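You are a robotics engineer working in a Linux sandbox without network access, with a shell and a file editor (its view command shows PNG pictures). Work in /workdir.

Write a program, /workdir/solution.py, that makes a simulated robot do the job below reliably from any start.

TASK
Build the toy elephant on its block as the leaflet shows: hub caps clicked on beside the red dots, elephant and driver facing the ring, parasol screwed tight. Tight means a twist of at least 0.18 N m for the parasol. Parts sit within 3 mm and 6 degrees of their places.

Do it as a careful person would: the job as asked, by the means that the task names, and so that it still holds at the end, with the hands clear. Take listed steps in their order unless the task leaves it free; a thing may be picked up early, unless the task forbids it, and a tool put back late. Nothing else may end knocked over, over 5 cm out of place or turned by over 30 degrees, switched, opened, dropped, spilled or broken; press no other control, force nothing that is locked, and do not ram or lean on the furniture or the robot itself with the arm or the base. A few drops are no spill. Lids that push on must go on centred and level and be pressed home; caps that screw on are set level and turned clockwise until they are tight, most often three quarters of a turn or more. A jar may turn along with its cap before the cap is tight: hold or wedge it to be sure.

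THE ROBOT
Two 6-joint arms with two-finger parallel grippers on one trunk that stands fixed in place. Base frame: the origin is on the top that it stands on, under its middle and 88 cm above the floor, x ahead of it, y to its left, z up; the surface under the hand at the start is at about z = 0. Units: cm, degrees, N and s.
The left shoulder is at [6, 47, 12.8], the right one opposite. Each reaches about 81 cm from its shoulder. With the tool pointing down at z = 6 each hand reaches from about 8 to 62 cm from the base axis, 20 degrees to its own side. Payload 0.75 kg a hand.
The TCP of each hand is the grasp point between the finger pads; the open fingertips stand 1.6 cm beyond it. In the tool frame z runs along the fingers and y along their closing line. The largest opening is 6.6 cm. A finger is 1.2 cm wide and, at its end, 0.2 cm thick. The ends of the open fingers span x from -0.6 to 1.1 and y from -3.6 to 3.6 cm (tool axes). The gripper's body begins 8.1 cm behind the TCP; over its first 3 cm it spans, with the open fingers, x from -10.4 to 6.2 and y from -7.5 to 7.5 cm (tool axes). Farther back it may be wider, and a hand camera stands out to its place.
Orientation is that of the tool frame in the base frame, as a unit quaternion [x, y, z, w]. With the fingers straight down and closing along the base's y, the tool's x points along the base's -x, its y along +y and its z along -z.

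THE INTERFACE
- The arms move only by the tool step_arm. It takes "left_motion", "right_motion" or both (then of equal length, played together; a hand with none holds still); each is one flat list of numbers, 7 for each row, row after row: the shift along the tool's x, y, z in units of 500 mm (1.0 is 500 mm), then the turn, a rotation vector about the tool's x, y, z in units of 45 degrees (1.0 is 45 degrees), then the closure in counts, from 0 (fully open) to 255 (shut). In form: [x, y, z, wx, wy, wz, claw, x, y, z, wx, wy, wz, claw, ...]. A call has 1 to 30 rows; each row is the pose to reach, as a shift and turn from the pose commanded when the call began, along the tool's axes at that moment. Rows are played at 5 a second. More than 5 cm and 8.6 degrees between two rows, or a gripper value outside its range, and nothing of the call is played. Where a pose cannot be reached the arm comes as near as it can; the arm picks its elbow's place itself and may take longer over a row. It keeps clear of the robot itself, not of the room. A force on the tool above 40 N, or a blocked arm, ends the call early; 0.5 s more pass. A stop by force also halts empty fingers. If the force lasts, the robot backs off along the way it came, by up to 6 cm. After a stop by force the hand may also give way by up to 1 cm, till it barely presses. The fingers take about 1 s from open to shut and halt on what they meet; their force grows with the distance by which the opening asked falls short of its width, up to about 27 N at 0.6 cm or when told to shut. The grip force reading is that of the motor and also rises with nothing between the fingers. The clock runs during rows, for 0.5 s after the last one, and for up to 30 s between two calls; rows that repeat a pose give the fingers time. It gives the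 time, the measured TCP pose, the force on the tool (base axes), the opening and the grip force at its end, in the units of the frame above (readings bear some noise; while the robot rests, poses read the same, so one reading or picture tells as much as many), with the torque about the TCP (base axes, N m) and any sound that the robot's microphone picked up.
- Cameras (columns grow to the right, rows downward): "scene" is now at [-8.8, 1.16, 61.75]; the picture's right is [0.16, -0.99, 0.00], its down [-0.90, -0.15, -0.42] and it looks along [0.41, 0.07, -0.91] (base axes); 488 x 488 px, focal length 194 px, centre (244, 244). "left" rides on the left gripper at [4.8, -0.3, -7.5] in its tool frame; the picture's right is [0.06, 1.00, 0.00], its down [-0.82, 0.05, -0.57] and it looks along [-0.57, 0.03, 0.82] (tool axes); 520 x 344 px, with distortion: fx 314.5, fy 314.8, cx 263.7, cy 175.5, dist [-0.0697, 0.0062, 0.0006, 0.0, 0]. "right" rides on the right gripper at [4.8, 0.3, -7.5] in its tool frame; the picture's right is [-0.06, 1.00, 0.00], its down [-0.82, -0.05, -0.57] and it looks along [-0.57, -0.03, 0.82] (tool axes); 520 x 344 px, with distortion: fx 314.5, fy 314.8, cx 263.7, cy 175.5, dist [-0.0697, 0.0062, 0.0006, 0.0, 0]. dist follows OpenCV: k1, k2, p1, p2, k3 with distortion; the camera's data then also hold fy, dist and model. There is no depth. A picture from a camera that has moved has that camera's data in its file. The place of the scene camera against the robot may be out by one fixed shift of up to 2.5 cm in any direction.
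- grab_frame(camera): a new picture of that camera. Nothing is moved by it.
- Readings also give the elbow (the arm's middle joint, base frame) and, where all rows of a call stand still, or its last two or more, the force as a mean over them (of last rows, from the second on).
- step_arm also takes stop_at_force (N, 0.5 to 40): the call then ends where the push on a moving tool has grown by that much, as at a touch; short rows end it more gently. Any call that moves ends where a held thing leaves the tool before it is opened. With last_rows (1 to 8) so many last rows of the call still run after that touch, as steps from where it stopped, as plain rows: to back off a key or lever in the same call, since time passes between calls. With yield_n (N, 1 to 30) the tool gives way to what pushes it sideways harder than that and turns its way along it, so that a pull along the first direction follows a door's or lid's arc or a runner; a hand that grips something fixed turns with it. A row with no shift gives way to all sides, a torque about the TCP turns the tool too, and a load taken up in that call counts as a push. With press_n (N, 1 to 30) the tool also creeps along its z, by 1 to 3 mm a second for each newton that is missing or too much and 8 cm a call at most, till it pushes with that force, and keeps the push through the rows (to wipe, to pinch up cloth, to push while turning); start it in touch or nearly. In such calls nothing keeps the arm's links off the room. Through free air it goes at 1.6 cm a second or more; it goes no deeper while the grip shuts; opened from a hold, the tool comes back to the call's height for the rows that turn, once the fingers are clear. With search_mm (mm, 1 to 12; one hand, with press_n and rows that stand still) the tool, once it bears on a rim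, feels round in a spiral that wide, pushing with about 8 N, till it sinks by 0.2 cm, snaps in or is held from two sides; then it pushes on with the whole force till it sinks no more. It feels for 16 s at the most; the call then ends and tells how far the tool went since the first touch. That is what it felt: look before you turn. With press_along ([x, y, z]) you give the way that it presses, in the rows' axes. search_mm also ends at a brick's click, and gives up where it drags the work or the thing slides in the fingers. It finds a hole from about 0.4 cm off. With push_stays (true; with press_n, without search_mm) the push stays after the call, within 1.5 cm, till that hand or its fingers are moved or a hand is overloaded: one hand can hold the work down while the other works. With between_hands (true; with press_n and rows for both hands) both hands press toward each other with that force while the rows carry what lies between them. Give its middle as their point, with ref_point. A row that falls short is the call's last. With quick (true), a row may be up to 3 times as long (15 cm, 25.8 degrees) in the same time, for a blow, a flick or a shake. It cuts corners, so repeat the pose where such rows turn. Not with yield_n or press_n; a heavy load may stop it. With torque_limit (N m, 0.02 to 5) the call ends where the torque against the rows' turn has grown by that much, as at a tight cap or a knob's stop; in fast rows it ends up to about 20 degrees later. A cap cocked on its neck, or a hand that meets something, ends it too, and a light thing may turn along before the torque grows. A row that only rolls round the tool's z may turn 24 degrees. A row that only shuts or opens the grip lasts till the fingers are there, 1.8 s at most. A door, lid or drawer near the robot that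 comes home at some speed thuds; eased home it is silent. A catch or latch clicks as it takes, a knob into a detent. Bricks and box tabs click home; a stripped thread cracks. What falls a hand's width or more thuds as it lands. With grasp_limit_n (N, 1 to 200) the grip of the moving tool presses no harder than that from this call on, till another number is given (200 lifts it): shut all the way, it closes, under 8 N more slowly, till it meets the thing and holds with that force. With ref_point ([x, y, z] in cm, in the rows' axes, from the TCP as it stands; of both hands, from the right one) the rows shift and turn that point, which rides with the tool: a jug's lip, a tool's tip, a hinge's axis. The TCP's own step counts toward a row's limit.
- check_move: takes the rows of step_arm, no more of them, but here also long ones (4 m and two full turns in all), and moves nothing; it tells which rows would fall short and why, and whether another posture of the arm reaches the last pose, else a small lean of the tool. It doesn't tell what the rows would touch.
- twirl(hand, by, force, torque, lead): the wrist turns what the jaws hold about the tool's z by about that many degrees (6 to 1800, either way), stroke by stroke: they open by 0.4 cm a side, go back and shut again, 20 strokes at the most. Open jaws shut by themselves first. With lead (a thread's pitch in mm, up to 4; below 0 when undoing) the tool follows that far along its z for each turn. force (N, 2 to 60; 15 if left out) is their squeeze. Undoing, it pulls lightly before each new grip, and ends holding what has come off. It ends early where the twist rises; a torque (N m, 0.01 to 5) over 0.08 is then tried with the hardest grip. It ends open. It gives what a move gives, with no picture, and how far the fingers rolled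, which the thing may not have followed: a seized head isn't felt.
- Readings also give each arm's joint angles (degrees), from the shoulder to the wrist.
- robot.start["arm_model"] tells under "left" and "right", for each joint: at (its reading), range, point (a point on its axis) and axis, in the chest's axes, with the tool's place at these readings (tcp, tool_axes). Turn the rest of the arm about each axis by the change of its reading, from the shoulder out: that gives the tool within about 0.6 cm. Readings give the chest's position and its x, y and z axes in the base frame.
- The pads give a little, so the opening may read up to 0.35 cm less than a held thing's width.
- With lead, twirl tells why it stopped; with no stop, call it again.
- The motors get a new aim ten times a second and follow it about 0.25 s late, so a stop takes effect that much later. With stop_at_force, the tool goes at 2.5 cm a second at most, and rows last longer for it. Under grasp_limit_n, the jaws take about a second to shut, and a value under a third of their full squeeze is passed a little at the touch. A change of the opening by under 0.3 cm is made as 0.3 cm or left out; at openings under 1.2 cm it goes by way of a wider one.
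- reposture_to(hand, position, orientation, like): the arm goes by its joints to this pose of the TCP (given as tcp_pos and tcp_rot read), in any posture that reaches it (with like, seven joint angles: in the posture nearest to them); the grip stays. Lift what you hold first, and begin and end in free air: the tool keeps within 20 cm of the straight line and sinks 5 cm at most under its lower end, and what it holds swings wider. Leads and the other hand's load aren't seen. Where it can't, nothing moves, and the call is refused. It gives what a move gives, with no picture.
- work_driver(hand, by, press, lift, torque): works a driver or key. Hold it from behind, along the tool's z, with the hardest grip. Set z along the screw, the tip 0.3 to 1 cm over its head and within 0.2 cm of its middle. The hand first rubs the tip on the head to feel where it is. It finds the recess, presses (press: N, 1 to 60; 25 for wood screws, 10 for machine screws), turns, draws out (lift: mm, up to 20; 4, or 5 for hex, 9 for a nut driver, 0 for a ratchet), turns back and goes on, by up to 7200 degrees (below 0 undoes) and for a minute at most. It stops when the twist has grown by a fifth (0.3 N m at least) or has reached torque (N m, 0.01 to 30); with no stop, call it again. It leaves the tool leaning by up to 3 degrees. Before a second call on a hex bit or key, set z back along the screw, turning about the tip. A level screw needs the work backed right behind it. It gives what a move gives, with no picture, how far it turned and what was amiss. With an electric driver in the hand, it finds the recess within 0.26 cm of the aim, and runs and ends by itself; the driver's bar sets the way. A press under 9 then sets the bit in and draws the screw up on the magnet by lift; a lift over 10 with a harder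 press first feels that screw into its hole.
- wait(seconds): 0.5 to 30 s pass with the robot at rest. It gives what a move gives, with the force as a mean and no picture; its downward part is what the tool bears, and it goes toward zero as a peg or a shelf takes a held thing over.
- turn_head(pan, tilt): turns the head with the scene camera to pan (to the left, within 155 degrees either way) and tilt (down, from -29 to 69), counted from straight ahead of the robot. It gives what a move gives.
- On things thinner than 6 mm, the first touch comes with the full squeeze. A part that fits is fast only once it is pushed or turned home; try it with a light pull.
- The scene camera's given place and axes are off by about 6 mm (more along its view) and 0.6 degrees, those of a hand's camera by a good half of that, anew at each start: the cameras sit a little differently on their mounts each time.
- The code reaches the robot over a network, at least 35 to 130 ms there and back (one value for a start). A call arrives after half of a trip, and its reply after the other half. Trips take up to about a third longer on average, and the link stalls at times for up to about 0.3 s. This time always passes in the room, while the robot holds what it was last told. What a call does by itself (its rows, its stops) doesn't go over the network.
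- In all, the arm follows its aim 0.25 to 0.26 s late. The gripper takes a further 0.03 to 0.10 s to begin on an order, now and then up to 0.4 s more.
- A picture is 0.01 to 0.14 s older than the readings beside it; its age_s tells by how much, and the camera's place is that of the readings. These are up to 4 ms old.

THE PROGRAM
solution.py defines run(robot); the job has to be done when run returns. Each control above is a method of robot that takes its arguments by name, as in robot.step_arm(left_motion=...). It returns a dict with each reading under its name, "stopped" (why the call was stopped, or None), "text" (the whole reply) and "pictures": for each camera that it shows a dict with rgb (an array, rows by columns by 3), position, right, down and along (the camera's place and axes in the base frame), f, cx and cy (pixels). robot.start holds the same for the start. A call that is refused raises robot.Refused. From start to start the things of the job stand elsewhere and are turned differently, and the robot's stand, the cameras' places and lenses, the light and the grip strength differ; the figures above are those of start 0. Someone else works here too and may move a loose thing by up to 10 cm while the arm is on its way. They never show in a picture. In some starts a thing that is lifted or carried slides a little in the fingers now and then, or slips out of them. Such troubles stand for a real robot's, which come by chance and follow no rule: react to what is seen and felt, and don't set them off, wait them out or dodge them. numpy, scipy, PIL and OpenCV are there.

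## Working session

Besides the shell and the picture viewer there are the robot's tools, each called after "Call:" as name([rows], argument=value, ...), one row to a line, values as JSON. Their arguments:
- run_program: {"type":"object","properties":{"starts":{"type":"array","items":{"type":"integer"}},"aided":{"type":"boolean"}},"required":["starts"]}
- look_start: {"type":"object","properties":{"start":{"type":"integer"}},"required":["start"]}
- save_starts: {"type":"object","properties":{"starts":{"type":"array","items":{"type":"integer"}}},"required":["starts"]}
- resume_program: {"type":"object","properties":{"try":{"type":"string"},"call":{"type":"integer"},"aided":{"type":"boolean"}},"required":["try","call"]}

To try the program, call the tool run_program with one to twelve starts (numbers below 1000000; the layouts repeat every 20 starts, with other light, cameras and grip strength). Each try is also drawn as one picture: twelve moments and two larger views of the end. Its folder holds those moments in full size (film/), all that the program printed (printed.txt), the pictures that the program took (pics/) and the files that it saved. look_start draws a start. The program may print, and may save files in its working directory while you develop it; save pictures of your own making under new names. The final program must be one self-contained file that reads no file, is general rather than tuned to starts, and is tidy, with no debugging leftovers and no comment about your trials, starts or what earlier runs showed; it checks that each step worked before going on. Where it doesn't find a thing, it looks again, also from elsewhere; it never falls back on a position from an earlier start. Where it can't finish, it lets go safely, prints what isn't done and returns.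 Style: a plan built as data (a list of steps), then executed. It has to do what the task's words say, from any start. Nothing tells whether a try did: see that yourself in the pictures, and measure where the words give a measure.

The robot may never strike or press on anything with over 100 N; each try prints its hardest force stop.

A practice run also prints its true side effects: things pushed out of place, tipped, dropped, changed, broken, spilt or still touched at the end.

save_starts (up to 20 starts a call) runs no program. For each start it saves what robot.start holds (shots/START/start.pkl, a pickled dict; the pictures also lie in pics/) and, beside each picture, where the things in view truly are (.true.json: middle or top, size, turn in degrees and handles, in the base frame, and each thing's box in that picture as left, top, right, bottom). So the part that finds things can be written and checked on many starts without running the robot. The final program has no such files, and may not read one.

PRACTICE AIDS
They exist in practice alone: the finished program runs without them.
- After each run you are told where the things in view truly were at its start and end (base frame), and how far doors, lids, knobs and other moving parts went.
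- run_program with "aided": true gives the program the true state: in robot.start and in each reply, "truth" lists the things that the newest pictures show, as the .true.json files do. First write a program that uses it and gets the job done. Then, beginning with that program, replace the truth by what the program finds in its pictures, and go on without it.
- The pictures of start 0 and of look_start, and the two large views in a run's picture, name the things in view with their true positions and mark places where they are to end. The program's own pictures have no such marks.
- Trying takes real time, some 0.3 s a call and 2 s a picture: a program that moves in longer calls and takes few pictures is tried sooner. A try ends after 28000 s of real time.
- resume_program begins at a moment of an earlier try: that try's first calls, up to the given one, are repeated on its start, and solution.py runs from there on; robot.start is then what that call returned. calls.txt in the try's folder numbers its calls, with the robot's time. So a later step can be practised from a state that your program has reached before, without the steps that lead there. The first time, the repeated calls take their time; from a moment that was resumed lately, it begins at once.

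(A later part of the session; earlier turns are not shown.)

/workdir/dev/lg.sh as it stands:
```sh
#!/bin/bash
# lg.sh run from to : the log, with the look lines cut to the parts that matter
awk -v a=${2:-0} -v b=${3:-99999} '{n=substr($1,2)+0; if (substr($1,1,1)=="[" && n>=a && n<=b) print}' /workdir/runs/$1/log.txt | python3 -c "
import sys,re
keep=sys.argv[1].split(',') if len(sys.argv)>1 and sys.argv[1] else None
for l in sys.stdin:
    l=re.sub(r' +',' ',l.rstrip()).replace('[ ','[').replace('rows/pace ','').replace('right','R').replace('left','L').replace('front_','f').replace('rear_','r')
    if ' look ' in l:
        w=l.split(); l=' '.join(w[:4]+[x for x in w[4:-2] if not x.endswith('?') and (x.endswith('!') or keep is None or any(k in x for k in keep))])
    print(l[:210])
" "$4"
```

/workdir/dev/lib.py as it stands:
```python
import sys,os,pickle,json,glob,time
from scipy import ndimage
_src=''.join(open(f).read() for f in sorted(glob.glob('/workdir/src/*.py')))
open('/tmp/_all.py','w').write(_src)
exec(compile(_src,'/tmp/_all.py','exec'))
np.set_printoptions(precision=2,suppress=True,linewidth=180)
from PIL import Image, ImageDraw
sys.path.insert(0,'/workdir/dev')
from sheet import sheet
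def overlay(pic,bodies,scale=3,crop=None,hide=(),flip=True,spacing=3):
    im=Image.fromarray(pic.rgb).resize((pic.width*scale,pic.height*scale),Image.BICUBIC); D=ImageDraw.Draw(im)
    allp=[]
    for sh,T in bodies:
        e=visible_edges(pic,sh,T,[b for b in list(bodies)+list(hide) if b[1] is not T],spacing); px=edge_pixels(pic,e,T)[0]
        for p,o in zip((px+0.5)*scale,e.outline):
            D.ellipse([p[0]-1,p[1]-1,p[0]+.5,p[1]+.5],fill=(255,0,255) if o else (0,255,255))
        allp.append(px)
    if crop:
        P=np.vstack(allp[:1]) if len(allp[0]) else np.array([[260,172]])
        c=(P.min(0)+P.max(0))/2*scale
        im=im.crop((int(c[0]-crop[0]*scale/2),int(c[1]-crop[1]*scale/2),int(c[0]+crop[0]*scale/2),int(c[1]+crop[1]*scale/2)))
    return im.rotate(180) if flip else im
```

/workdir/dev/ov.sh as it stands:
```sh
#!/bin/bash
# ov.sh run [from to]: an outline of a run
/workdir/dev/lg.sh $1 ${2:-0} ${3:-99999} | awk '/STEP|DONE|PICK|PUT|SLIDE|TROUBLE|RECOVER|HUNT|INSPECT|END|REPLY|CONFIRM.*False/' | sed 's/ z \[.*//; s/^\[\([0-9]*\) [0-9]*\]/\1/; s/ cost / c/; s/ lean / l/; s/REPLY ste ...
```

```bash
cd /workdir; pkill -f "mem.txt"; cat src/i_grips.py src/j_handling.py src/m_plan.py
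```

```text
# ---------------------------------------------------------------- ways to hold a part

# The fingers close on `middle` along the thing's y axis, turned about z by `facing`, or about x by `roll`. They
# touch it with one of the `pads` (x and z in the tool's frame), the first being best. The tool points along the
# thing's -z axis, turned likewise, and then leans about the closing line, at best by `lean`.
Pinch = namedtuple("Pinch", "middle facing width pads lean leans cost roll", defaults=[0, 0])
RIM_PADS, PADS = [(-0.05, 1.1), (0.05, 1.35)], [(0.3, 0.9), (0.3, 1.35)]
PINCHES = {
    "axle": [Pinch((0, 0, 0), 0, 4.76, RIM_PADS, -120, (-170, -80)), Pinch((0, 0, 0), 0, 4.76, RIM_PADS, 40, (30, 50))],
    "wheel": [Pinch((0, 0, 0), 0, 4.76, RIM_PADS, 60, (10, 90))],
    "cap": [Pinch((0, 0, 0.7), 0, 1.6, [(0.35, 1.33)], 60, (10, 120)),
            *(Pinch((0, 0, 0.77), 0, 1.53, [(0.35, 1.33)], 0, (0, 0), 3, roll) for roll in (90, -90))],
    "elephant": [Pinch((-0.3, 0, 5.5), facing, 4.92, [(0.3, 0.7)], 0, (-60, 60)) for facing in (0, 180)],
    "saddle": [Pinch((0, 0, -1.6), 0, 5.6, PADS, -10, (-130, 130))],
    "seat": [Pinch((0, 0, 1.86), 0, 4.16, PADS, -10, (-140, 140))],
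    "driver": [*(Pinch((0, 0, 0.75), facing, 1.75, [(0.3, 1.3)], 0, (-110, 110)) for facing in (0, 180)),
               *(Pinch((0, 0, 3.55), facing, 1.4, [(0.3, 1.1)], 0, (-70, 70), 5) for facing in range(0, 360, 30))],
    "parasol": [Pinch((0, 0, 5.2), 0, 4.8, PADS, -10, (-120, 120))],
    "rest": [Pinch((1.2, y, 2.5), facing, 1.78, PADS[:1], 0, (-30, 30)) for y in (-3.4, 3.4) for facing in (0, 180)],
    "rack": [Pinch((-3.2, 0, 1.5), facing, 2.36, PADS[1:], 0, (-30, 30)) for facing in (90, 270)],
    "holder": [Pinch((0, 0, 1.3), 0, 6.0, PADS, 0, (-50, 50))],
}
Grip = namedtuple("Grip", "pose middle width cost")
Hold = namedtuple("Hold", "cost hand grip turned")
# How much wider than a thing the fingers are taken to be as they come to it.
PICK_GAP = 0.8


@lru_cache
def grips_of(thing):
    """The ways to hold a thing, each with the tool's pose in the thing's frame."""
    grips = [Grip(shift(pinch.middle) @ rz(pinch.facing) @ rx(pinch.roll) @ ry(lean) @ DOWN @ shift(-x, 0, -z),
                  np.array(pinch.middle, float), pinch.width, pinch.cost + abs(lean - pinch.lean) / 25 + 1.5 * rank)
             for pinch in PINCHES[thing.name.split()[-1]] for rank, (x, z) in enumerate(pinch.pads)
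             for lean in range(pinch.leans[0], pinch.leans[1] + 1, 10)]
    balls = np.vstack([HAND_BALLS, finger_balls(grips[0].width + PICK_GAP)])
    return [grip for grip in grips if (thing.shape.tree.query(apply(grip.pose, balls[:, :3]))[0] > balls[:, 3]).all()]


@lru_cache
def look_alikes(thing):
    """The turns that leave a thing looking the same."""
    turns = [rz(angle) for angle in np.arange(0, 360, 360 / (thing.kind.spins or 36))]
    return np.array(turns + [rx(180) @ turned for turned in turns if thing.name.endswith("wheel")])


def passage(tools, way):
    """The poses that a tool passes at a thing: there, backed off from it, and along the thing's way out."""
    shares = np.linspace(0, 1, int(norm(way) / 2.5) + 2)[1:]
    return np.array([tools, tools @ shift(0, 0, -STAND_OFF), *(shift(way * share) @ tools for share in shares)])


def hold_costs(hand, tools, opening, way, but, least=0.12):
    """How awkward these tool poses are, with the fingers so far open, on a thing that comes or goes by some shift."""
    joints = hand.joints_to(passage(tools, way))
    costs = np.where(abs(joints - joints[0]).max((0, -1)) < 50, reach_cost(joints).max(0), np.inf)
    room = np.ones(costs.shape)
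    for stage in joints:
        left = (costs < np.inf) & (room > least)
        if left.any():
            rooms = hand.clearance(stage[left], min(opening, FULL_OPENING), but=but, most=1.0, alone=True)
            room[left] = np.minimum(room[left], rooms)
    return np.where(room > least, costs + 4 * (1 - room) ** 3, np.inf)


def grip_costs(hand, thing, pose, way, gap, but):
    """The cost of each grip on a thing at some pose, for each of the thing's look-alike turns."""
    grips = grips_of(thing)
    tools = pose @ look_alikes(thing) @ np.array([grip.pose for grip in grips])[:, None]
    return hold_costs(hand, tools, grips[0].width + gap, way, [thing, *but])


def best_hold(thing, pick_costs, place_costs=None):
    """The best hand and grip, given each hand's costs where the thing lies and where it is to go."""
    grips, holds = grips_of(thing), []
    for hand, costs in pick_costs.items():
        totals = costs.min(1) + [grip.cost for grip in grips] + (place_costs[hand].min(1) if place_costs else 0)
        best = totals.argmin()
        holds.append(Hold(totals[best], hand, grips[best], look_alikes(thing)[costs[best].argmin()]))
    return min(holds, key=lambda hold: hold.cost)


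# ---------------------------------------------------------------- taking things up and putting them down

SLIDE = spread_of(0.3, 6)
CREEP = spread_of(0.015, 0.15)
FIXTURES = ("rest", "rack", "holder")
LIFT = 4 * Z


def lane_solids():
    """The space beside the cart through which the axles, wheels and caps come."""
    return [box((-8.5, -11, -3.6), (8.5, 16, 0))]


class Handler:
    """Moves things about on the table."""

    def __init__(self, robot):
        self.scene = Scene()
        self.hands = [Hand(robot, self.scene, side) for side in SIDES]
        self.eyes = Eyes(robot, self.scene)

    def costs_at(self, thing, pose, way=LIFT, gap=PICK_GAP, but=()):
        return {hand: grip_costs(hand, thing, pose, way, gap, but) for hand in self.hands}

    def see(self, hand, thing):
        """Makes sure by a look that a thing still lies where it did."""
        if self.eyes.look(hand, {thing: spread_of(0.4, 5)}).get(thing) is False:
            raise Trouble(f"the {thing.name} is not where it was")

    def watch(self, hand, observer=None):
        """Measures the held thing and all round it."""
        thing = hand.held
        if not hand.holds():
            raise Trouble(f"the {thing.name} has left the fingers")
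        pads = apply(inv(thing.local), (0.3, 0, 1))
        self.scene.loosen(thing, spread_about(pads, CREEP))
        for viewer in filter(None, (hand, observer)):
            self.eyes.look(viewer, {thing: spread_about(pads, SLIDE)})

    def approach(self, thing, hold):
        """Brings the open fingers round a thing."""
        hand, grip = hold.hand, hold.grip
        if hold.cost == np.inf:
            raise Trouble(f"no hand finds a grip on the {thing.name}")

        def tool(back=0.0):
            return thing.pose @ hold.turned @ grip.pose @ shift(0, 0, -back)

        hand.other.park()
        hand.travel_to(hand.joints_to(tool(STAND_OFF)), opening=FULL_OPENING)
        self.see(hand, thing)
        hand.settle(tool(2.2), within=0.3)
        self.see(hand, thing)
        hand.grip(hand.widest_opening(tool(), grip.width, PICK_GAP, [thing]))
        hand.settle(tool(), within=0.2, pace=0.2)
        self.see(hand, thing)
        hand.settle(tool(), within=0.13, pace=0.2)

    def grasp(self, thing, hold):
        scene, hand, grip = self.scene, hold.hand, hold.grip
        self.approach(thing, hold)
        hand.grip(0)
        if abs(hand.opening - grip.width) > 0.45:
            raise Trouble(f"the fingers missed the {thing.name}")
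        scene.attach(thing, hand.tool)
        hand.held, hand.width = thing, hand.opening
        middle, across = apply(hold.turned, grip.middle), thing.local[1, :3]
        scene.loosen(thing, spread_about(middle, spread_of(0.1, 2.5)))
        scene.constrain(hand.tool, thing, np.r_[across, np.radians(np.cross(middle, across))],
                        -apply(thing.local, middle)[1], 0.05)
        return hand

    def pick(self, thing, hold, way=LIFT):
        hand = self.grasp(thing, hold)
        hand.glide(shift(way) @ hand.tool.pose, 0.25)
        self.watch(hand)
        return hand

    def let_go(self, hand, base=None):
        """Opens the fingers and backs off; from then on the thing rides on this base."""
        hand.relax()
        opening = hand.widest_opening(hand.tool.pose, hand.opening, 0.4, [])
        self.scene.attach(hand.held, base)
        hand.held = None
        hand.grip(opening)
        hand.glide(hand.tool.pose @ shift(0, 0, -STAND_OFF), 0.25)

    def best_turn(self, hand, pose, way):
        """Of the held thing's look-alike turns, the one with which it best comes to a pose."""
        thing = hand.held
        costs = hold_costs(hand, pose @ look_alikes(thing) @ inv(thing.local), hand.opening, way, [], least=-0.05)
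        if costs.min() == np.inf:
            raise Trouble(f"the {hand.side} hand cannot bring the {thing.name} there in this grip")
        return look_alikes(thing)[costs.argmin()]

    def put_down(self, hand, pose):
        thing = hand.held
        pose = pose @ self.best_turn(hand, pose, LIFT)
        hand.travel_to(hand.joints_to(shift(0, 0, 3) @ pose @ inv(thing.local)))
        self.watch(hand)
        hand.settle(shift(0, 0, 0.6) @ pose @ inv(thing.local), within=0.2)
        hand.glide(shift(0, 0, -0.15) @ pose @ inv(thing.local), 0.1, free=False)
        self.let_go(hand)
        pose = shift(0, 0, -apply(thing.pose, thing.shape.vertices)[:, 2].min()) @ thing.pose
        self.scene.reset(thing, None, pose, thing.on_table(pose, 0.5, 6) + spread_of(0.05, 2))
        self.see(hand, thing)

    def free_poses(self, thing, up):
        """Poses for a thing on the table, out of the way and with room round them, the most promising first."""
        spins = thing.kind.spins if abs(up[2]) == 1 else 1
        yaws = np.arange(0, 360 / spins, 30) if spins else [0]
        places = np.array(list(product(np.arange(6, 50, 3.0), np.arange(-39, 40, 3.0), [0])))
        bodies = self.scene.obstacles(self.scene.family(thing)) + [(shape_of(lane_solids), self.scene["cart"].pose)]
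        field = room_among(bodies, places + 2 * Z, 0, 20)
        field[apply(inv(self.scene["leaflet"].pose), places)[:, 0] > -10] = 0
        reaches = np.array([norm(places - shoulder * (1, 1, 0), axis=1) for shoulder in SHOULDER.values()])
        worth = np.minimum(field - thing.shape.radius, 5) - 0.4 * np.maximum(reaches - 50, 0).max(0) \
            - 0.5 * np.maximum(28 - reaches, 0).max(0)
        taken, balls = [], shape_balls(thing.shape)
        for k in np.argsort(-worth):
            if field[k] > 3 and all(norm(places[k] - place) > 6 for place in taken):
                taken.append(places[k])
                poses = [shift(places[k]) @ rz(yaw) @ thing.resting(up) for yaw in yaws]
                yield [pose for pose in poses if room_among(bodies, apply(pose, balls[:, :3]), 0, 3).min() > 1.8]

    def set_aside(self, hand):
        """Puts the held thing down at the first free place to which the hand can bring it."""
        thing = hand.held
        for up, drop in product([*thing.kind.ups, thing.pose[2, :3]], (0, 0.4, 1.0)):
            for pose in chain(*islice(self.free_poses(thing, up), 8)):
                tools = shift(0, 0, drop) @ pose @ look_alikes(thing) @ inv(thing.local)
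                if hold_costs(hand, tools, hand.opening + PICK_GAP, LIFT, []).min() < 12:
                    return self.put_down(hand, shift(0, 0, drop) @ pose)
        raise Trouble(f"there is no place to put the {thing.name} down")

    def plan_relay(self, thing, pick_costs, place_costs):
        """Where to put a thing down so that it can be taken anew: the cost, the first hold, and the pose."""
        best = (np.inf, None, None)
        for rank, up in enumerate(thing.kind.ups):
            for count, poses in enumerate(islice(self.free_poses(thing, up), 14)):
                for pose in poses:
                    costs = self.costs_at(thing, pose)
                    first = best_hold(thing, pick_costs, costs)
                    option = (first.cost + best_hold(thing, costs, place_costs).cost + 2 * rank, first, pose)
                    best = min(best, option, key=lambda option: option[0])
                if best[0] < 2 + count + 2 * rank:
                    return best
        return best

    def relay(self, thing, place_costs, unless=np.inf):
        """Puts a thing down where it can be taken in a good grip, unless that costs too much."""
        cost, hold, pose = self.plan_relay(thing, self.costs_at(thing, thing.pose), place_costs)
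        if cost == unless == np.inf:
            raise Trouble(f"no hand finds a way to move the {thing.name}")
        if cost < unless:
            self.put_down(self.pick(thing, hold), pose)

    def slide_aside(self, fixture, middles, radii):
        """Slides a fixture just clear of these balls, and never far from where it was found."""
        family = self.scene.family(fixture)
        others = self.scene.obstacles(family)
        own = np.vstack([apply(member.pose, shape_balls(member.shape)[:, :3]) for member in family])
        for length, way in product((1.5, 2.2, 2.9, 3.6, 4.2), np.c_[circle(16), np.zeros(16)]):
            move = shift(length * way - fixture.slid)
            if room_among([(member.shape, move @ member.pose) for member in family], middles, radii, 1).min() > 0.7 \
                    and room_among(others, apply(move, own), 0, 1).min() > 0.7:
                hold = best_hold(fixture, self.costs_at(fixture, fixture.pose, move[:3, 3], but=family))
                if hold.cost < np.inf:
                    hand, fixture.slid = self.grasp(fixture, hold), length * way
                    hand.glide(move @ hand.tool.pose, 0.15, free=False)
                    self.let_go(hand)
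                    self.scene.loosen(fixture, spread_of((0.2, 0.2, 0.1), (1, 1, 2)))
                    return self.see(hand, fixture)
        raise Trouble(f"the {fixture.name} cannot be slid out of the way")


# ---------------------------------------------------------------- the plan

PLAN = [
    *(Step(f"{end} axle", "cart", shift(4.42 * sign, 3.7, -1.35) @ rx(90), -Y, 8.35, (0, 0, 8.87), gap=-0.4, proud=0.8)
      for end, sign in ENDS.items()),
    *(Step(f"{end} wheel", f"{end} axle", shift(0, 0, 7.42), -Z, 1.95, (0, 0, -0.5), backed=True, proud=0.4)
      for end in ENDS),
    *(Step(f"{end} cap", f"{end} axle", shift(0, 0, 7.97), -Z, 0.9, (0, 0, 0), backed=True, finish="click")
      for end in ENDS),
    Step("elephant", "cart", shift(0.19, 0, 0), -Z, 0.5, (0, 0, -0.5)),
    Step("saddle", "elephant", shift(0, 0, 7.83), -Z, 1.52, (0, 0, 0)),
    Step("seat", "elephant", shift(0, 0, 8.1), -Z, 1.25, (0, 0, 0)),
    Step("driver", "elephant", shift(-4.83, 0, 8.4), -Z, 0.68, (0, 0, 0)),
    Step("parasol", "elephant", shift(0, 0, 8.45), -Z, 0.91, (0, 0, 0), proud=0.58, finish="screw"),
]


def run(robot):
    undone = Builder(robot, PLAN).build()
    print(f"Not done: {', '.join(undone)}." if undone else "The toy elephant is built.")
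```

```bash
cd /workdir; cat src/k_builder.py src/l_builder.py
```

```text
# ---------------------------------------------------------------- fitting the parts

# A part goes to `seat` on `base`, the last `travel` cm along `way` (both in the base's frame); `tip` enters first.
# The fingers need `gap` more room than the part there. With `backed`, the other hand holds the base against the
# push. Once let go, the part may stand `proud` by so much; `finish` tells how it is made fast.
Step = namedtuple("Step", "part base seat way travel tip gap backed proud finish", defaults=[0.0, False, 0.25, None])
Misfit = namedtuple("Misfit", "left aside turned")
CART_PLAY = spread_of((0.06, 0.06, 0.01), (0.1, 0.1, 0.7))
HOVER, NEARLY = 0.9, 0.3
FINGERTIPS = np.array(list(product((-0.15, 0.85), (-0.15, 0.15), [1.6])))
TIGHT = 0.21  # N m over what it takes to turn the parasol while it runs freely


class Fitter(Handler):
    """Puts parts in their places."""

    def __init__(self, robot, plan):
        super().__init__(robot)
        self.steps = {step.part: step for step in plan}

    def is_on(self, step):
        part = self.scene[step.part]
        return part.found and part.parent is self.scene[step.base]

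    def base_pose(self, step):
        """Where a step's base is, or will be once it is fitted and pushed home itself."""
        below = self.steps.get(step.base)
        if below and not self.is_on(below):
            return self.seat_pose(below)
        return shift(self.misfit(below).left * self.way_in(below) if step.backed else 0) @ self.scene[step.base].pose

    def seat_pose(self, step, left=0.0):
        return self.base_pose(step) @ shift(-step.way * left) @ step.seat

    def way_in(self, step):
        return self.base_pose(step)[:3, :3] @ step.way

    def way_out(self, step):
        return -(step.travel + HOVER) * self.way_in(step)

    def misfit(self, step, point=(0, 0, 0)):
        """How far a part has yet to go, how a point of it lies off that line, and by how much it is turned."""
        part, seat = self.scene[step.part], self.scene[step.base].pose @ step.seat
        pose = max((inv(seat) @ part.pose @ turned for turned in look_alikes(part)), key=np.trace)
        off, way = apply(pose, point) - point, step.way @ step.seat[:3, :3]
        aside = seat[:3, :3] @ (off - way * (off @ way))
        return Misfit(-off @ way, aside, norm(twist_of(pose)[3:5 + bool(part.kind.spins)]))

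    def place_costs(self, step):
        return self.costs_at(self.scene[step.part], self.seat_pose(step, NEARLY), self.way_out(step), step.gap)

    def clear_way(self, part, pose, way, gap, stays=None):
        """Moves aside what hinders the hand that takes a part to or from a pose."""
        scene = self.scene
        loose = [thing for thing in scene.things.values() if thing.found and thing.parent is None
                 and thing.name not in STEADY and thing not in (part, stays)]
        hold = best_hold(part, self.costs_at(part, pose, way, gap, list(chain(*map(scene.family, loose)))))
        if hold.cost == np.inf:
            raise Trouble(f"no hand reaches the {part.name} or its place")
        plain = best_hold(part, self.costs_at(part, pose, way, gap))
        hold = plain if plain.cost < hold.cost + 2 else hold
        tool = pose @ hold.turned @ hold.grip.pose
        tools = np.array([shift(way * share) @ tool for share in np.linspace(0, 1, 16)])
        middles, radii = hold.hand.balls(hold.hand.joints_to(tools), hold.grip.width + PICK_GAP, (part, inv(hold.grip.pose)))
        for thing in loose:
            bodies = [(member.shape, member.pose) for member in scene.family(thing) if member is not part]
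            if room_among(bodies, middles, radii, 1).min() < 0.25:
                if thing.name in FIXTURES:
                    self.slide_aside(thing, middles, radii)
                else:
                    self.relay(thing, self.place_costs(self.steps[thing.name]))

    def fetch(self, step):
        """Takes a part in a grip with which it can be fitted, and with its way free; gives the hand."""
        part = self.scene[step.part]
        self.clear_way(part, self.seat_pose(step, NEARLY), self.way_out(step), step.gap)
        place_costs = self.place_costs(step)
        if self.is_on(step):
            way = self.way_out(step)
            return self.pick(part, best_hold(part, self.costs_at(part, part.pose, way, step.gap), place_costs), way)
        if best_hold(part, self.costs_at(part, part.pose)).cost == np.inf:
            self.clear_way(part, part.pose, LIFT, PICK_GAP, stays=part.parent)
        hold = best_hold(part, self.costs_at(part, part.pose), place_costs)
        if hold.cost > best_hold(part, place_costs).cost + 6:
            self.relay(part, place_costs, unless=hold.cost - 5)
            hold = best_hold(part, self.costs_at(part, part.pose), place_costs)
        return self.pick(part, hold)

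    def brace(self, hand, step):
        """Sets a hand's shut fingertips behind a fitted axle's hub; gives a function that pushes there."""
        axle, way = self.scene[step.part], self.way_in(step)
        grid = np.array(list(product(range(-40, 41, 20), range(30, 71, 10), range(-90, 91, 45))))
        turns = [rz(heading(way) + aside) @ ry(-lean) @ DOWN @ rz(spin) for aside, lean, spin in grid]

        def tool(turned, left):
            reach = FINGERTIPS @ (way @ turned[:3, :3])
            touch = FINGERTIPS[reach > reach.max() - 0.05].mean(0)
            return shift(apply(self.seat_pose(step, left), (0, 0, -0.5))) @ turned @ shift(-touch)

        joints = hand.joints_to(np.array([[tool(turned, left) for turned in turns] for left in (0, 4)]))
        room = np.min([hand.clearance(joints[0], 0, but=list(self.scene.things.values()), most=4) - 2,
                       hand.clearance(joints[1], FULL_OPENING, but=[axle], most=1.5),
                       2.5 * hand.clearance(joints[0], 0, but=[axle], alone=True)], 0)
        costs = reach_cost(joints).max(0) + abs(grid - (0, 50, 0)) @ (0.03, 0.04, 0.02)
        costs += np.where(room > 0.3, 4 * np.maximum(1.5 - room, 0), np.inf)
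        if costs.min() == np.inf:
            raise Trouble(f"the {hand.side} hand cannot get behind the {axle.name}")
        turned = turns[costs.argmin()]
        self.scene.loosen(axle, spread_of((0.02, 0.02, 0.5), 0.2))
        hand.travel_to(hand.joints_to(tool(turned, max(self.misfit(step).left, 0) + 4)), opening=FULL_OPENING)
        self.see(hand, axle)
        hand.settle(tool(turned, self.misfit(step).left + 1.2), within=0.2)
        self.see(hand, axle)
        hand.grip(0)

        def back(force):
            hand.glide(tool(turned, -0.1), 0.12, free=False, force=way * force)
            self.scene.loosen(self.scene["cart"], CART_PLAY * 4)

        back(0)
        back(4)
        if hand.error_at(tool(turned, 0), FINGERTIPS[0])[0] > 0.7:
            raise Trouble(f"the {axle.name} does not go home")
        spin = rz(heading((inv(step.seat) @ axle.local)[:, 0]))
        self.scene.reset(axle, axle.parent, step.seat @ spin, spread_about((0, 0, 3.7), spread_of(0.04, (0.6, 0.6, 0))))
        return back

    def unbrace(self, hand, step):
        hand.relax()
        hand.glide(shift(-2.5 * self.way_in(step)) @ hand.tool.pose, 0.25)
        hand.grip(FULL_OPENING)
        self.scene.loosen(self.scene["cart"], CART_PLAY)
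        self.eyes.look(hand)

    def mate(self, hand, step):
        """Brings the held part to its place and pushes it on."""
        part, base = hand.held, self.scene[step.base]
        turned = self.best_turn(hand, self.seat_pose(step, NEARLY), self.way_out(step))
        back, observer, aside = None, None, np.zeros(3)

        def tool(left):
            return shift(aside) @ self.seat_pose(step, left) @ turned @ inv(part.local)

        def line_up(left, within, pace):
            hand.settle(tool(left), apply(part.local @ inv(turned), step.tip), within, pace)
            self.watch(hand, observer)

        def push(left, force=0.0):
            hand.glide(tool(max(left, -0.15)), 0.12, free=False, force=self.way_in(step) * force)
            self.scene.loosen(self.scene["cart"], CART_PLAY)
            self.watch(hand, observer)
            return self.misfit(step).left

        def enter(offsets):
            """Pushes the tip in; if it butts on the rim, slides it to these offsets round the spot."""
            aside[:] = 0
            line_up(step.travel + 0.3, 0.08, 0.15)
            if norm(self.misfit(step, step.tip).aside) > 0.15:
                line_up(step.travel + 0.3, 0.08, 0.15)
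            stall = push(step.travel - 0.6)
            if stall < step.travel - 0.25:
                return True
            middle = -self.misfit(step, step.tip).aside
            for offset in offsets:
                aside[:] = middle + self.seat_pose(step)[:3, :2] @ offset
                if push(stall - 0.45) < stall - 0.27:
                    aside[:] = self.misfit(step, step.tip).aside
                    return True
            return False

        hand.travel_to(hand.joints_to(shift(0, 0, 1.5) @ tool(step.travel + HOVER)), 1.2)
        self.watch(hand)
        if step.backed:
            back = self.brace(hand.other, self.steps[step.base])
            self.watch(hand)
        line_up(step.travel + 0.8, 0.2, 0.3)
        for size in (0.2 * step.backed, 0.2, 0.33):
            if enter([(0, 0), *size * circle(int(32 * size))] if size else []):
                break
            if step.travel < 1.6 and not step.backed and not observer:
                entry = apply(self.seat_pose(step, step.travel), step.tip)
                observer = self.eyes.go_and_see(entry, 19, 35, unit(entry - hand.camera.pose[:3, 3]), [part, base])
        else:
            raise Trouble(f"the {part.name} does not go in")
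        for left in np.arange(step.travel - 4.8, -4.4, -4.2):
            push(left)
        if step.finish == "click":
            for force in (6, 10, 14, 17, 20, 24):
                if "snap" not in self.scene.sounds:
                    back(force + 4)
                    push(self.misfit(step).left - 0.1, force)
            if "snap" not in self.scene.sounds:
                raise Trouble(f"the {part.name} does not click on")

    def plan_strokes(self, part):
        """The hold, and the arc from there in degrees, with which a hand best turns a part clockwise."""
        grips, turns, options = grips_of(part), look_alikes(part), []
        for hand, costs in self.costs_at(part, part.pose, Z, 1.2).items():
            for count in range(2, 11, 2):
                worst = np.max([np.roll(costs, k, 1) for k in range(count + 1)], 0)
                totals = worst + 2 * np.array([[grip.cost] for grip in grips]) + 24 / count
                grip, first = np.unravel_index(totals.argmin(), totals.shape)
                options.append((Hold(totals.min(), hand, grips[grip], turns[first]), 10 * count))
        return min(options, key=lambda option: option[0].cost)

    def screw(self, step):
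        """Turns a part that stands on its thread, stroke by stroke, until it is tight."""
        part = self.scene[step.part]
        hold, arc = self.plan_strokes(part)
        hand, spin, twists = hold.hand, rz(heading(part.local[:, 0])) @ hold.turned, []

        def stroke(*span):
            seat = self.seat_pose(step, self.misfit(step).left) @ spin
            return hand.joints_to(np.array([seat @ rz(-angle) @ hold.grip.pose for angle in range(*span)]))

        def turn_on(angle):
            """Turns by 20 degrees, and tells how much harder that went than the free run."""
            if not hand.follow(stroke(angle + 2, angle + 21, 2), 0.6, free=False, force=-3 * Z):
                raise Trouble(f"the {hand.side} hand was stopped as it turned the {part.name}")
            axis = hand.tool.pose[:3, 2]
            twists.append(hand.torque @ axis / axis[2])
            return twists[-1] - (np.median(twists) if len(twists) > 8 else min(*twists, 0.2))

        self.approach(part, hold)
        for _ in range(2200 // arc):
            hand.settle(hand.pose_at(stroke(1)[0]), within=0.12)
            hand.grip(0)
            if abs(hand.opening - hold.grip.width) > 0.45:
                raise Trouble(f"the fingers missed the {part.name}")
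            tight = any(turn_on(angle) > TIGHT and self.misfit(step).left < 0.22 for angle in range(0, arc, 20))
            hand.relax()
            hand.grip(FULL_OPENING)
            self.scene.loosen(self.scene["cart"], CART_PLAY)
            self.scene.loosen(part, spread_of((0.02, 0.02, 0.06), (0.3, 0.3, 0)))
            if tight:
                return hand.glide(hand.tool.pose @ shift(0, 0, -STAND_OFF), 0.25)
            hand.follow(stroke(arc, -1, -2))
            self.see(hand, part)
        raise Trouble(f"the {part.name} does not get tight")


# ---------------------------------------------------------------- carrying out a plan

TRIES = 5


class Builder(Fitter):
    """Works through the steps in their order, checks each, and makes good what goes wrong."""

    def __init__(self, robot, plan):
        super().__init__(robot, plan)
        self.done = set()

    def sits(self, step, proud=0.25):
        left, aside, turned = self.misfit(step)
        return self.is_on(step) and left < proud and norm(aside) < 0.3 and turned < 6

    def inspect(self, step):
        """Looks at a fitted part from its side; one that is gone counts as lost."""
        part = self.scene[step.part]
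        hand = self.eyes.go_and_see(part.middle, 17 + part.shape.radius, 45, self.way_in(step), self.scene.family(part))
        self.scene.loosen(part, spread_of((0.03, 0.03, 0.1), (0.5, 0.5, 2)))
        part.confirmed = not hand or self.eyes.look(hand, {part: SLIDE}).get(part) is not False
        if not part.confirmed:
            self.done -= {member.name for member in self.scene.family(part)}
            self.scene.forget(part)

    def take_stock(self):
        """Looks again at all that is in doubt; gives the next step, if there is one."""
        self.eyes.survey()
        for step in self.steps.values():
            if self.is_on(step) and not self.scene[step.part].confirmed:
                self.inspect(step)
                if not self.is_on(step):
                    self.eyes.survey()
        return next((step for step in self.steps.values() if step.part not in self.done), None)

    def carry_out(self, step):
        part, self.scene.sounds = self.scene[step.part], ""
        if step.finish == "click" or not self.sits(step, step.proud):
            hand = self.fetch(step)
            self.mate(hand, step)
            if step.finish == "click":
                self.done.add(step.part)
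            self.let_go(hand, self.scene[step.base])
            if step.backed:
                self.unbrace(hand.other, self.steps[step.base])
            self.scene.loosen(part, spread_of(0.08, 1))
            if not self.eyes.look(hand, {part: SLIDE}).get(part) or not self.sits(step, step.proud):
                self.inspect(step)
            if not self.sits(step, step.proud) and step.part not in self.done:
                raise Trouble(f"the {part.name} does not sit in its place")
        if step.finish == "screw":
            self.screw(step)
        self.done.add(step.part)

    def note_loss(self, hand):
        """Takes a thing that has left the fingers to be back where it came from, on its base, or lost."""
        scene, thing = self.scene, hand.held
        step, nest = self.steps[thing.name], NESTS.get(thing.name)
        hand.held, thing.confirmed = None, False
        scene.attach(thing, None)
        left, aside, _ = self.misfit(step)
        left *= self.way_in(step)[2] > -0.9
        if norm(aside) < 0.6 and left < step.travel:
            scene.reset(thing, scene[step.base], shift(-step.way * left) @ step.seat, spread_of(0.15, 2))
        elif nest and norm((thing.pose - scene[nest[0]].pose @ nest[1])[:2, 3]) < 2.5:
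            scene.reset(thing, scene[nest[0]], nest[1], 4 * spread_of(*nest[2:]))
        else:
            scene.forget(thing)

    def free_hands(self):
        """Gets both hands empty and out of the work."""
        for hand in self.hands:
            if hand.held and hand.held.name in FIXTURES:
                self.let_go(hand)
            if hand.holds():
                step = self.steps[hand.held.name]
                left, aside, _ = self.misfit(step, step.tip)
                if left < step.travel + HOVER / 2 and norm(aside) < 1.5:
                    hand.glide(shift(self.way_out(step) + left * self.way_in(step)) @ hand.tool.pose, 0.2)
            if hand.held and not hand.holds():
                self.note_loss(hand)
        for hand in sorted(self.hands, key=Hand.holds):
            if hand.held:
                self.set_aside(hand)
            hand.retreat()

    def doubt(self, step):
        """Marks a part, and the fixture that it lies in, to be looked at again."""
        part = self.scene[step.part]
        part.confirmed = False
        if part.parent in map(self.scene.__getitem__, FIXTURES):
            part.parent.confirmed = False

    def look_over(self):
        """Tells whether all the parts are still there."""
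        for step in self.steps.values():
            if self.is_on(step):
                self.inspect(step)
        return len(self.done) == len(self.steps)

    def build(self):
        """Tells what is not done in the end."""
        step, setbacks = None, Counter()
        for hand in self.hands:
            hand.take_aim()
        while max(setbacks.values(), default=0) < TRIES:
            try:
                self.free_hands()
                step = self.take_stock()
                if step:
                    self.carry_out(step)
                elif self.look_over():
                    break
            except Trouble as trouble:
                print(f"Setback: {trouble}.")
                setbacks[step and step.part] += 1
                if step:
                    self.doubt(step)
        with suppress(Trouble):
            self.free_hands()
        return [name for name, step in self.steps.items() if name not in self.done or not self.sits(step, 0.3)]
```

```bash
cd /workdir; dev/ov.sh 031_start40
```

```text
15 STEP front axle; 15 PICK seat L c1.2 l-40; 25 PUT seat [6. 12. 0.] [0. 0. 1.]; 33 PICK front axle L c6.7 l-100; 61 DONE front axle [0.28 0.08 1.24]; 
67 STEP rear axle; 67 PICK elephant L c2.8 l-60; 79 PUT elephant [28.83 -17.03 0.5 ] [0. 0. 1.]; 91 PICK rear axle L c1.4 l-110; 120 DONE rear axle [0.01 0.07 0.37]; 
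122 STEP front wheel; 122 PICK front wheel R c6.4 l70; 161 DONE front wheel [0.06 0.09 1.02]; 
164 STEP rear wheel; 164 PICK driver R c2.5 l10; 176 PUT driver [23.82 -11.69 0. ] [0. 0. 1.]; 184 PICK rear wheel R c6.1 l90; 203 TROUBLE the L hand does not get to its goal; 205 PUT rear wheel [9. -6. 2.38] [1. 0. 0.]; 
216 STEP rear wheel; 216 PICK rear wheel R c2.0 l70; 256 DONE rear wheel [-0.07 0.14 0.77]; 
260 STEP front cap; 260 PICK front cap R c7.0 l80; 300  None {'heard': 'snap'}; 309 DONE front cap [0.07 0.03 0.9 ]; 
312 STEP rear cap; 312 PICK rear cap R c5.6 l0; 323 PUT rear cap [36.38 0.66 0.8 ] [1. 0. 0.]; 331 PICK rear cap R c1.5 l60; 365  None {'heard': 'snap'}; 374 DONE rear cap [0.09 0.02 0.63]; 
377 STEP elephant; 377 PICK elephant R c0.6 l10; 404 DONE elephant [-0. 0.12 1.24]; 
407 STEP saddle; 407 PICK saddle L c5.0 l-30; 410  None {'L hand out of reach, approached as far as the arm can': "row 4 (row 4: the arm; 412 TROUBLE the L hand met something; 
416 STEP saddle; 416 PICK saddle L c5.0 l-30; 419  None {'L hand out of reach, approached as far as the arm can': "row 4 (row 4: the arm; 421 TROUBLE the L hand met something; 
425 STEP saddle; 425 PICK saddle L c5.0 l-30; 428  None {'L hand out of reach, approached as far as the arm can': "row 3 (row 3: the arm; 430 TROUBLE the L hand met something; 
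434 STEP saddle; 434 PICK saddle L c5.0 l-30; 437  None {'L hand out of reach, approached as far as the arm can': "row 3 (row 3: the arm; 439 TROUBLE the L hand met something; 
443 STEP saddle; 443 PICK saddle L c5.0 l-30; 446  None {'L hand out of reach, approached as far as the arm can': "row 3 (row 3: the arm; 448 TROUBLE the L hand met something; 449 END ['saddle', 'seat', 'driver', 'parasol'] cpu 73; 
```

```bash
cd /workdir; grep -E "^\[(40[7-9]|41[0-2]) " runs/031_start40/log.txt | cut -c1-420; echo; dev/lg.sh 031_start40 184 204 wheel | cut -c1-170; cat src/c_kinematics.py; cat dev/hooks.py
```

```text
[407 794] headfit rest 0.61/147
[407 794] headfit rack 0.75/188
[407 794] headfit saddle 0.62/56
[407 794] headfit holder 0.84/29
[407 794] headfit parasol 0.70/41
[407 794] headfit seat 0.79/45
[407 794] headfit driver 0.59/20
[407 794] STEP saddle
[407 794] PICK saddle left cost 5.0 lean -30 z [-0.15  0.48 -0.87]
[408 800] move left rows/pace 1.0 err [-0.   -0.14  0.05] at [20.57 41.54  6.03] F [-2.3  1.6  0.1] op 6.57
[409 800] look left saddle:0.70/402 cpu 0.1
[410 802] REPLY step_arm None {'left hand out of reach, approached as far as the arm can': "row 4 (row 4: the arm would meet the robot's body; short by 0.8 cm and 0.0 degrees)"}
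[412 804] move left rows/pace 0.3 err [ 0.36 -0.93  1.23] at [20.64 41.62  5.65] F [-1.2  3.8 -0.6] op 6.57
[412 804] TROUBLE the left hand met something
[412 804] STATE 9

[184 371] look R fwheel:0.73/96
[184 371] PICK rear wheel R cost 6.1 lean 90 z [-0.3 0.15 -0.94]
[185 376] move R 1.0 err [0.14 0.06 0.09] at [11.83 -13.58 8.06] F [0.1 2. -2.4] op 6.57
[186 376] look R rwheel:0.58/228 fwheel:0.60/189
[187 379] move R 0.3 err [0.07 -0.06 0.09] at [11.14 -13.45 6.36] F [0.7 -0.2 -1.3] op 6.57
[188 379] look R rwheel:0.57/274 fwheel:0.61/108
[189 380] grip R 5.56 -> 5.56 0.1
[190 383] move R 0.2 err [0.01 0.06 -0.03] at [10.43 -13. 4.17] F [3.1 5.3 -2.2] op 5.56
[191 383] look R rwheel:0.58/361
[192 384] grip R 0.00 -> 4.65 33.3
[193 387] move R 0.25 err [0.03 -0.2 -0.15] at [10.41 -13.16 7.99] F [-2.1 -2.9 -3.2] op 4.65
[194 387] look R rwheel:0.55/422 fwheel:0.57/166
[195 391] move R 0.75 err [-0.08 0.03 -0.01] at [27.39 -3.49 6.84] F [0.3 -0.7 -1.8] op 4.65
[196 391] look R rwheel:0.53/421 fwheel:0.45/76
[196 391] tip L 3.02 aside [-0.12 0. 1.48] rot [0.3 -0.08 0.28]
[198 399] move L 1.0 err [-0.13 0.14 0. ] at [25.79 12.47 5.2 ] F [-2.5 3.4 -1.6] op 6.55
[199 399] look L
[199 399] tip L 2.98 aside [-0.04 0. 1.51] rot [0.36 -0.21 0.37]
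[200 402] move L 0.3 err [0.27 0.8 -0.28] at [26.23 10.29 4.92] F [-3.4 20.7 4. ] op 6.43
[201 404] move L 0.3 err [0.35 0.74 -0.41] at [26.31 10.23 4.8 ] F [-4.4 18.7 5.2] op 6.36
[202 406] move L 0.3 err [0.38 0.72 -0.43] at [26.33 10.21 4.78] F [-5.2 21.8 5. ] op 6.33
[203 408] move L 0.3 err [0.38 0.71 -0.46] at [26.33 10.2 4.75] F [-1.1 20.9 5. ] op 6.30
[203 408] TROUBLE the L hand does not get to its goal
[203 408] STATE 4
[204 411] move L 0.25 err [-0.19 -0.43 0.23] at [24.14 12.03 7.59] F [-2.1 -1.9 -2.1] op 6.55
# ---------------------------------------------------------------- the arms' geometry
# Joint angles are counted about the z, y, y, z, y and z axes of the links.

SIDES = ("left", "right")
SHOULDER = {"left": np.array([6, 47, 12.8]), "right": np.array([6, -47, 12.8])}
JOINT_AXES = (2, 1, 1, 2, 1, 2)
LINKS = np.array([(0, 0, 0), (5.955, 0, 30), (0, 0, 30), (0, 0, 0), (0, 0, 0), (0, 0, 19.98)])
JOINT_RANGE = np.array([(-76.5, 76.5), (-45, 70), (12, 158), (-170, 170), (8, 126), (-175, 175)])


def link_poses(side, joints):
    """The poses at the six joints and at the tool, for one or many sets of joint angles."""
    joints = np.radians(joints)
    pose, poses = shift(SHOULDER[side]), []
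    for k, axis in enumerate(JOINT_AXES):
        spin = np.tile(np.eye(4), joints.shape[:-1] + (1, 1))
        a, b = (axis + 1) % 3, (axis + 2) % 3
        spin[..., a, a] = spin[..., b, b] = np.cos(joints[..., k])
        spin[..., b, a] = np.sin(joints[..., k])
        spin[..., a, b] = -spin[..., b, a]
        poses.append(pose @ spin)
        pose = poses[-1] @ shift(LINKS[k])
    return poses + [pose]


def tool_pose(side, joints):
    return link_poses(side, joints)[-1]


def joints_for(side, pose):
    """The elbow-up joint angles for one or many tool poses; NaN beyond the arm's reach."""
    x, y, z = np.moveaxis(pose[..., :3, 3] - pose[..., :3, 2] * LINKS[5, 2] - SHOULDER[side], -1, 0)
    upper, lower, crook = norm(LINKS[1]), LINKS[2, 2], np.arctan2(LINKS[1, 0], LINKS[1, 2])
    cosine = (x * x + y * y + z * z - upper ** 2 - lower ** 2) / (2 * upper * lower)
    bend = np.arccos(np.where(abs(cosine) <= 1, cosine, np.nan))
    lean = np.arctan2(np.hypot(x, y), z) - np.arctan2(lower * np.sin(bend), upper + lower * cosine) - crook
    arm = np.degrees(np.stack([np.arctan2(y, x), lean, bend + crook, 0 * x, 0 * x, 0 * x], -1))
    wrist = np.swapaxes(tool_pose(side, arm), -1, -2)[..., :3, :3] @ pose[..., :3, :3]
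    arm[..., 3] = np.degrees(np.arctan2(wrist[..., 1, 2], wrist[..., 0, 2]))
    arm[..., 4] = np.degrees(np.arccos(np.clip(wrist[..., 2, 2], -1, 1)))
    arm[..., 5] = np.degrees(np.arctan2(wrist[..., 2, 1], -wrist[..., 2, 0]))
    return arm


def joint_room(joints):
    """How far the joints are from the nearest end of their ranges."""
    return np.nan_to_num(np.minimum(joints - JOINT_RANGE[:, 0], JOINT_RANGE[:, 1] - joints).min(-1), nan=-99)


def jacobian(side, joints):
    """The tool's shift and turn, along its own axes, for a degree of each joint."""
    *links, tool = link_poses(side, joints)
    axes = np.array([link[:3, axis] for link, axis in zip(links, JOINT_AXES)])
    arms = tool[:3, 3] - np.array([link[:3, 3] for link in links])
    return np.hstack([np.radians(np.cross(axes, arms)) @ tool[:3, :3], axes @ tool[:3, :3]]).T


def adjoint(pose):
    """Carries a small shift and turn from a pose's own axes to those that the pose is given in."""
    matrix = np.zeros((6, 6))
    matrix[:3, :3] = matrix[3:, 3:] = pose[:3, :3]
    matrix[:3, 3:] = np.radians(np.cross(pose[:3, 3], pose[:3, :3].T).T)
    return matrix


# ======== development hooks (never part of the final program)
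import pickle, time, os, sys, traceback
np.set_printoptions(precision=2, suppress=True, linewidth=200)
LOG = open('log.txt', 'w', buffering=1)
def log(*a): print(f'[{DEV.calls} {DEV.clock:.0f}]', *a, file=LOG)
class DEV:
    calls = 0; clock = 0; looks = 0; job = None; cpu = 0
class Spy:
    def __init__(s, robot): s.r = robot; s.start = robot.start; s.Refused = robot.Refused
    def __getattr__(s, k):
        def f(**kw):
            r = getattr(s.r, k)(**kw); DEV.calls += 1; DEV.clock = r.get('clock', DEV.clock)
            known = ('stopped','text','clock','pictures','chest position','chest axes','head pan, tilt','truth','taken','stops so far')
            odd = {a: b for a, b in r.items() if a not in known and 'joints allow' not in a and not a.split('_', 1)[-1] in ('tcp_pos','tcp_rot','ft_force','torque','opening','grip_force','joint angles','elbow','mean force','mean torque')}
            if r.get('stopped') or odd: log('REPLY', k, r.get('stopped'), odd)
            if k == 'grab_frame': DEV.frame = r['pictures'][kw['camera']]
            return r
        return f
def freeze(scene):
    idx = {id(n): i for i, n in enumerate(scene.nodes)}
    enc = lambda v: ('@node', idx[id(v)]) if isinstance(v, Node) else v
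    skip = ('kind', 'shape', 'fit', 'slot', 'robot', 'scene', 'linkage', 'tool', 'camera', 'reply')
    d = lambda o: {k: enc(v) for k, v in vars(o).items() if k not in skip}
    return dict(cov=scene.cov.copy(), nodes=[d(n) for n in scene.nodes], hands={s: d(h) for s, h in scene.hands.items()})
def thaw(scene, st):
    dec = lambda v: scene.nodes[v[1]] if isinstance(v, tuple) and len(v) == 2 and isinstance(v[0], str) and v[0] == '@node' else v
    scene.cov = st['cov'].copy()
    for o, d in [*zip(scene.nodes, st['nodes']), *((scene.hands[s], st['hands'][s]) for s in SIDES)]:
        for k, v in d.items(): setattr(o, k, dec(v))
def wrap_method(cls, name, after=None, before=None):
    f = getattr(cls, name)
    def g(self, *a, **k):
        b = before(self, *a, **k) if before else None
        r = f(self, *a, **k)
        if after: after(self, r, b, *a, **k)
        return r
    setattr(cls, name, g)
def _look_before(self, hand, slacks=None, **k):
    return pickle.dumps(freeze(self.scene)), {t.name: v for t, v in (slacks or {}).items()}, time.process_time()
def _look_after(self, seen, b, hand, slacks=None, **k):
    os.makedirs('looks', exist_ok=True)
    pickle.dump(dict(side=hand.side, before=b[0], slacks=b[1], after=freeze(self.scene), frame=DEV.frame), open(f'looks/{DEV.calls}.pkl', 'wb'))
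    log('look', hand.side, ' '.join(f"{t.name.replace(' ','_')}:{t.fit.share:.2f}/{t.fit.points}{'' if v else '?' if v is None else '!'}" for t, v in seen.items()), 'cpu %.1f' % (time.process_time() - b[2]))
wrap_method(Eyes, 'look', _look_after, _look_before)
def _search_after(self, r, b, camera, picture, thing, near=None):
    log('search', camera.name, thing.name, r, *((thing.middle, 'up', thing.pose[2, :3], 'share %.2f' % thing.fit.share) if r else ()))
    os.makedirs('looks', exist_ok=True)
    pickle.dump(dict(side=camera.name, before=b, thing=thing.name, after=freeze(self), frame=DEV.frame), open(f'looks/{DEV.calls}_{thing.name.replace(" ","_")}.pkl', 'wb'))
wrap_method(Scene, 'search', _search_after, lambda self, *a, **k: pickle.dumps(freeze(self)))
_trouble_init = Trouble.__init__
def _ti(self, *a): _trouble_init(self, *a); log('TROUBLE', *a)
Trouble.__init__ = _ti
```

```bash
cd /workdir; cat dev/replay.py; cat dev/show.py | head -60; sed -n 408,413p runs/031_start40/calls.txt | cut -c1-300; python3 dev/show.py 031_start40 196,199 none 1
```

```text
"""offline copies of saved states"""
import sys; sys.path.insert(0,'/workdir/dev')
from lib import *
_h=open('/workdir/dev/hooks.py').read()
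exec(_h[_h.index('def freeze'):_h.index('def wrap_method')])
class Fake:
    def __init__(s): s.start=pickle.load(open('/workdir/shots/0/start.pkl','rb'))
def world():
    r=Fake(); sc=Scene(); L,R=(Hand(r,sc,s) for s in SIDES); eyes=Eyes(r,sc)
    return sc,L,R,eyes
def load(path,which='before'):
    d=pickle.load(open(path,'rb')); sc,L,R,eyes=world()
    st=d[which]; thaw(sc,pickle.loads(st) if isinstance(st,bytes) else st)
    cam=eyes.head if d['side']=='scene' else sc.hands[d['side']].camera
    p=Picture(d['frame']); p.table_tint=cam.table_tint if cam.table_tint is not None else p.measure_table()
    if d['side']!='scene' and which=='before': sc.hands[d['side']].take_pose(p.read_pose@inv(cam.mount))
    return sc,L,R,eyes,cam,p,d
def builder(path):
    sc,L,R,eyes=world(); st=pickle.load(open(path,'rb')); thaw(sc,st['scene'])
    b=Builder.__new__(Builder); b.scene,b.hands,b.eyes=sc,[L,R],eyes; b.steps={s.part:s for s in PLAN}; b.done=set(st.get('done',()))
    return b
def why(h,j,opening,but):
    m,r=h.balls(np.atleast_2d(j),opening,None); out={'table':m[0,:,2]-r}
    out['mast']=room_among([(shape_of(mast_solids),np.eye(4))],m,r,3)[0]
    for t in h.scene.things.values():
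        if t.found and t not in but: out[t.name]=room_among([(t.shape,t.pose)],m,r,3)[0]
    n=min(out,key=lambda k:out[k].min()); k=out[n].argmin()
    return '%s %.2f ball %s r%.1f'%(n,out[n][k],apply(inv(h.pose_at(j)),m[0,k]).round(1),r[k])
"""show.py run call[,call..] [things] : the looks with the fitted models drawn over them"""
exec(open('/workdir/dev/replay.py').read())
run=sys.argv[1]; calls=sys.argv[2].split(','); names=sys.argv[3].replace('_',' ').split(',') if len(sys.argv)>3 and sys.argv[3]!='-' else None
scale=int(sys.argv[4]) if len(sys.argv)>4 else 2
crop=tuple(map(int,sys.argv[5].split(','))) if len(sys.argv)>5 else None
ims=[]
for c in calls:
    sc,L,R,eyes,cam,p,d=load(f'/workdir/runs/{run}/looks/{c}.pkl','after')
    view=inv(cam.pose)
    allb=sc.bodies(cam)
    if names==['none']: bodies=[]; 
    elif names: bodies=[b for n in names for b in allb if (n=='fingers' and b[0] is sc.hands[d['side']].fingers and np.allclose(b[1],view@sc.hands[d['side']].tool.pose)) or (n!='fingers' and b[0] is sc[n].shape and np.allclose(b[1],view@sc[n].pose))]
    else: bodies=allb
    im=overlay(p,bodies,scale,crop,[b for b in allb if all(b is not x for x in bodies)]) if bodies else Image.fromarray(p.rgb).resize((p.width*scale,p.height*scale),Image.BICUBIC).rotate(180)
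    ImageDraw.Draw(im).text((4,4),c,fill=(255,255,0)); ims.append(im)
cols=max(1,min(len(ims),2100//ims[0].width)); rows=-(-len(ims)//cols)
S=Image.new('RGB',(cols*ims[0].width,rows*ims[0].height))
for k,im in enumerate(ims): S.paste(im,(k%cols*ims[0].width,k//cols*ims[0].height))
S.save('/tmp/a.png')
408 800.4 s step_arm
409 800.5 s grab_frame
410 801.9 s step_arm
411 802.7 s reposture_to
412 803.6 s reposture_to
413 809.2 s step_arm
```

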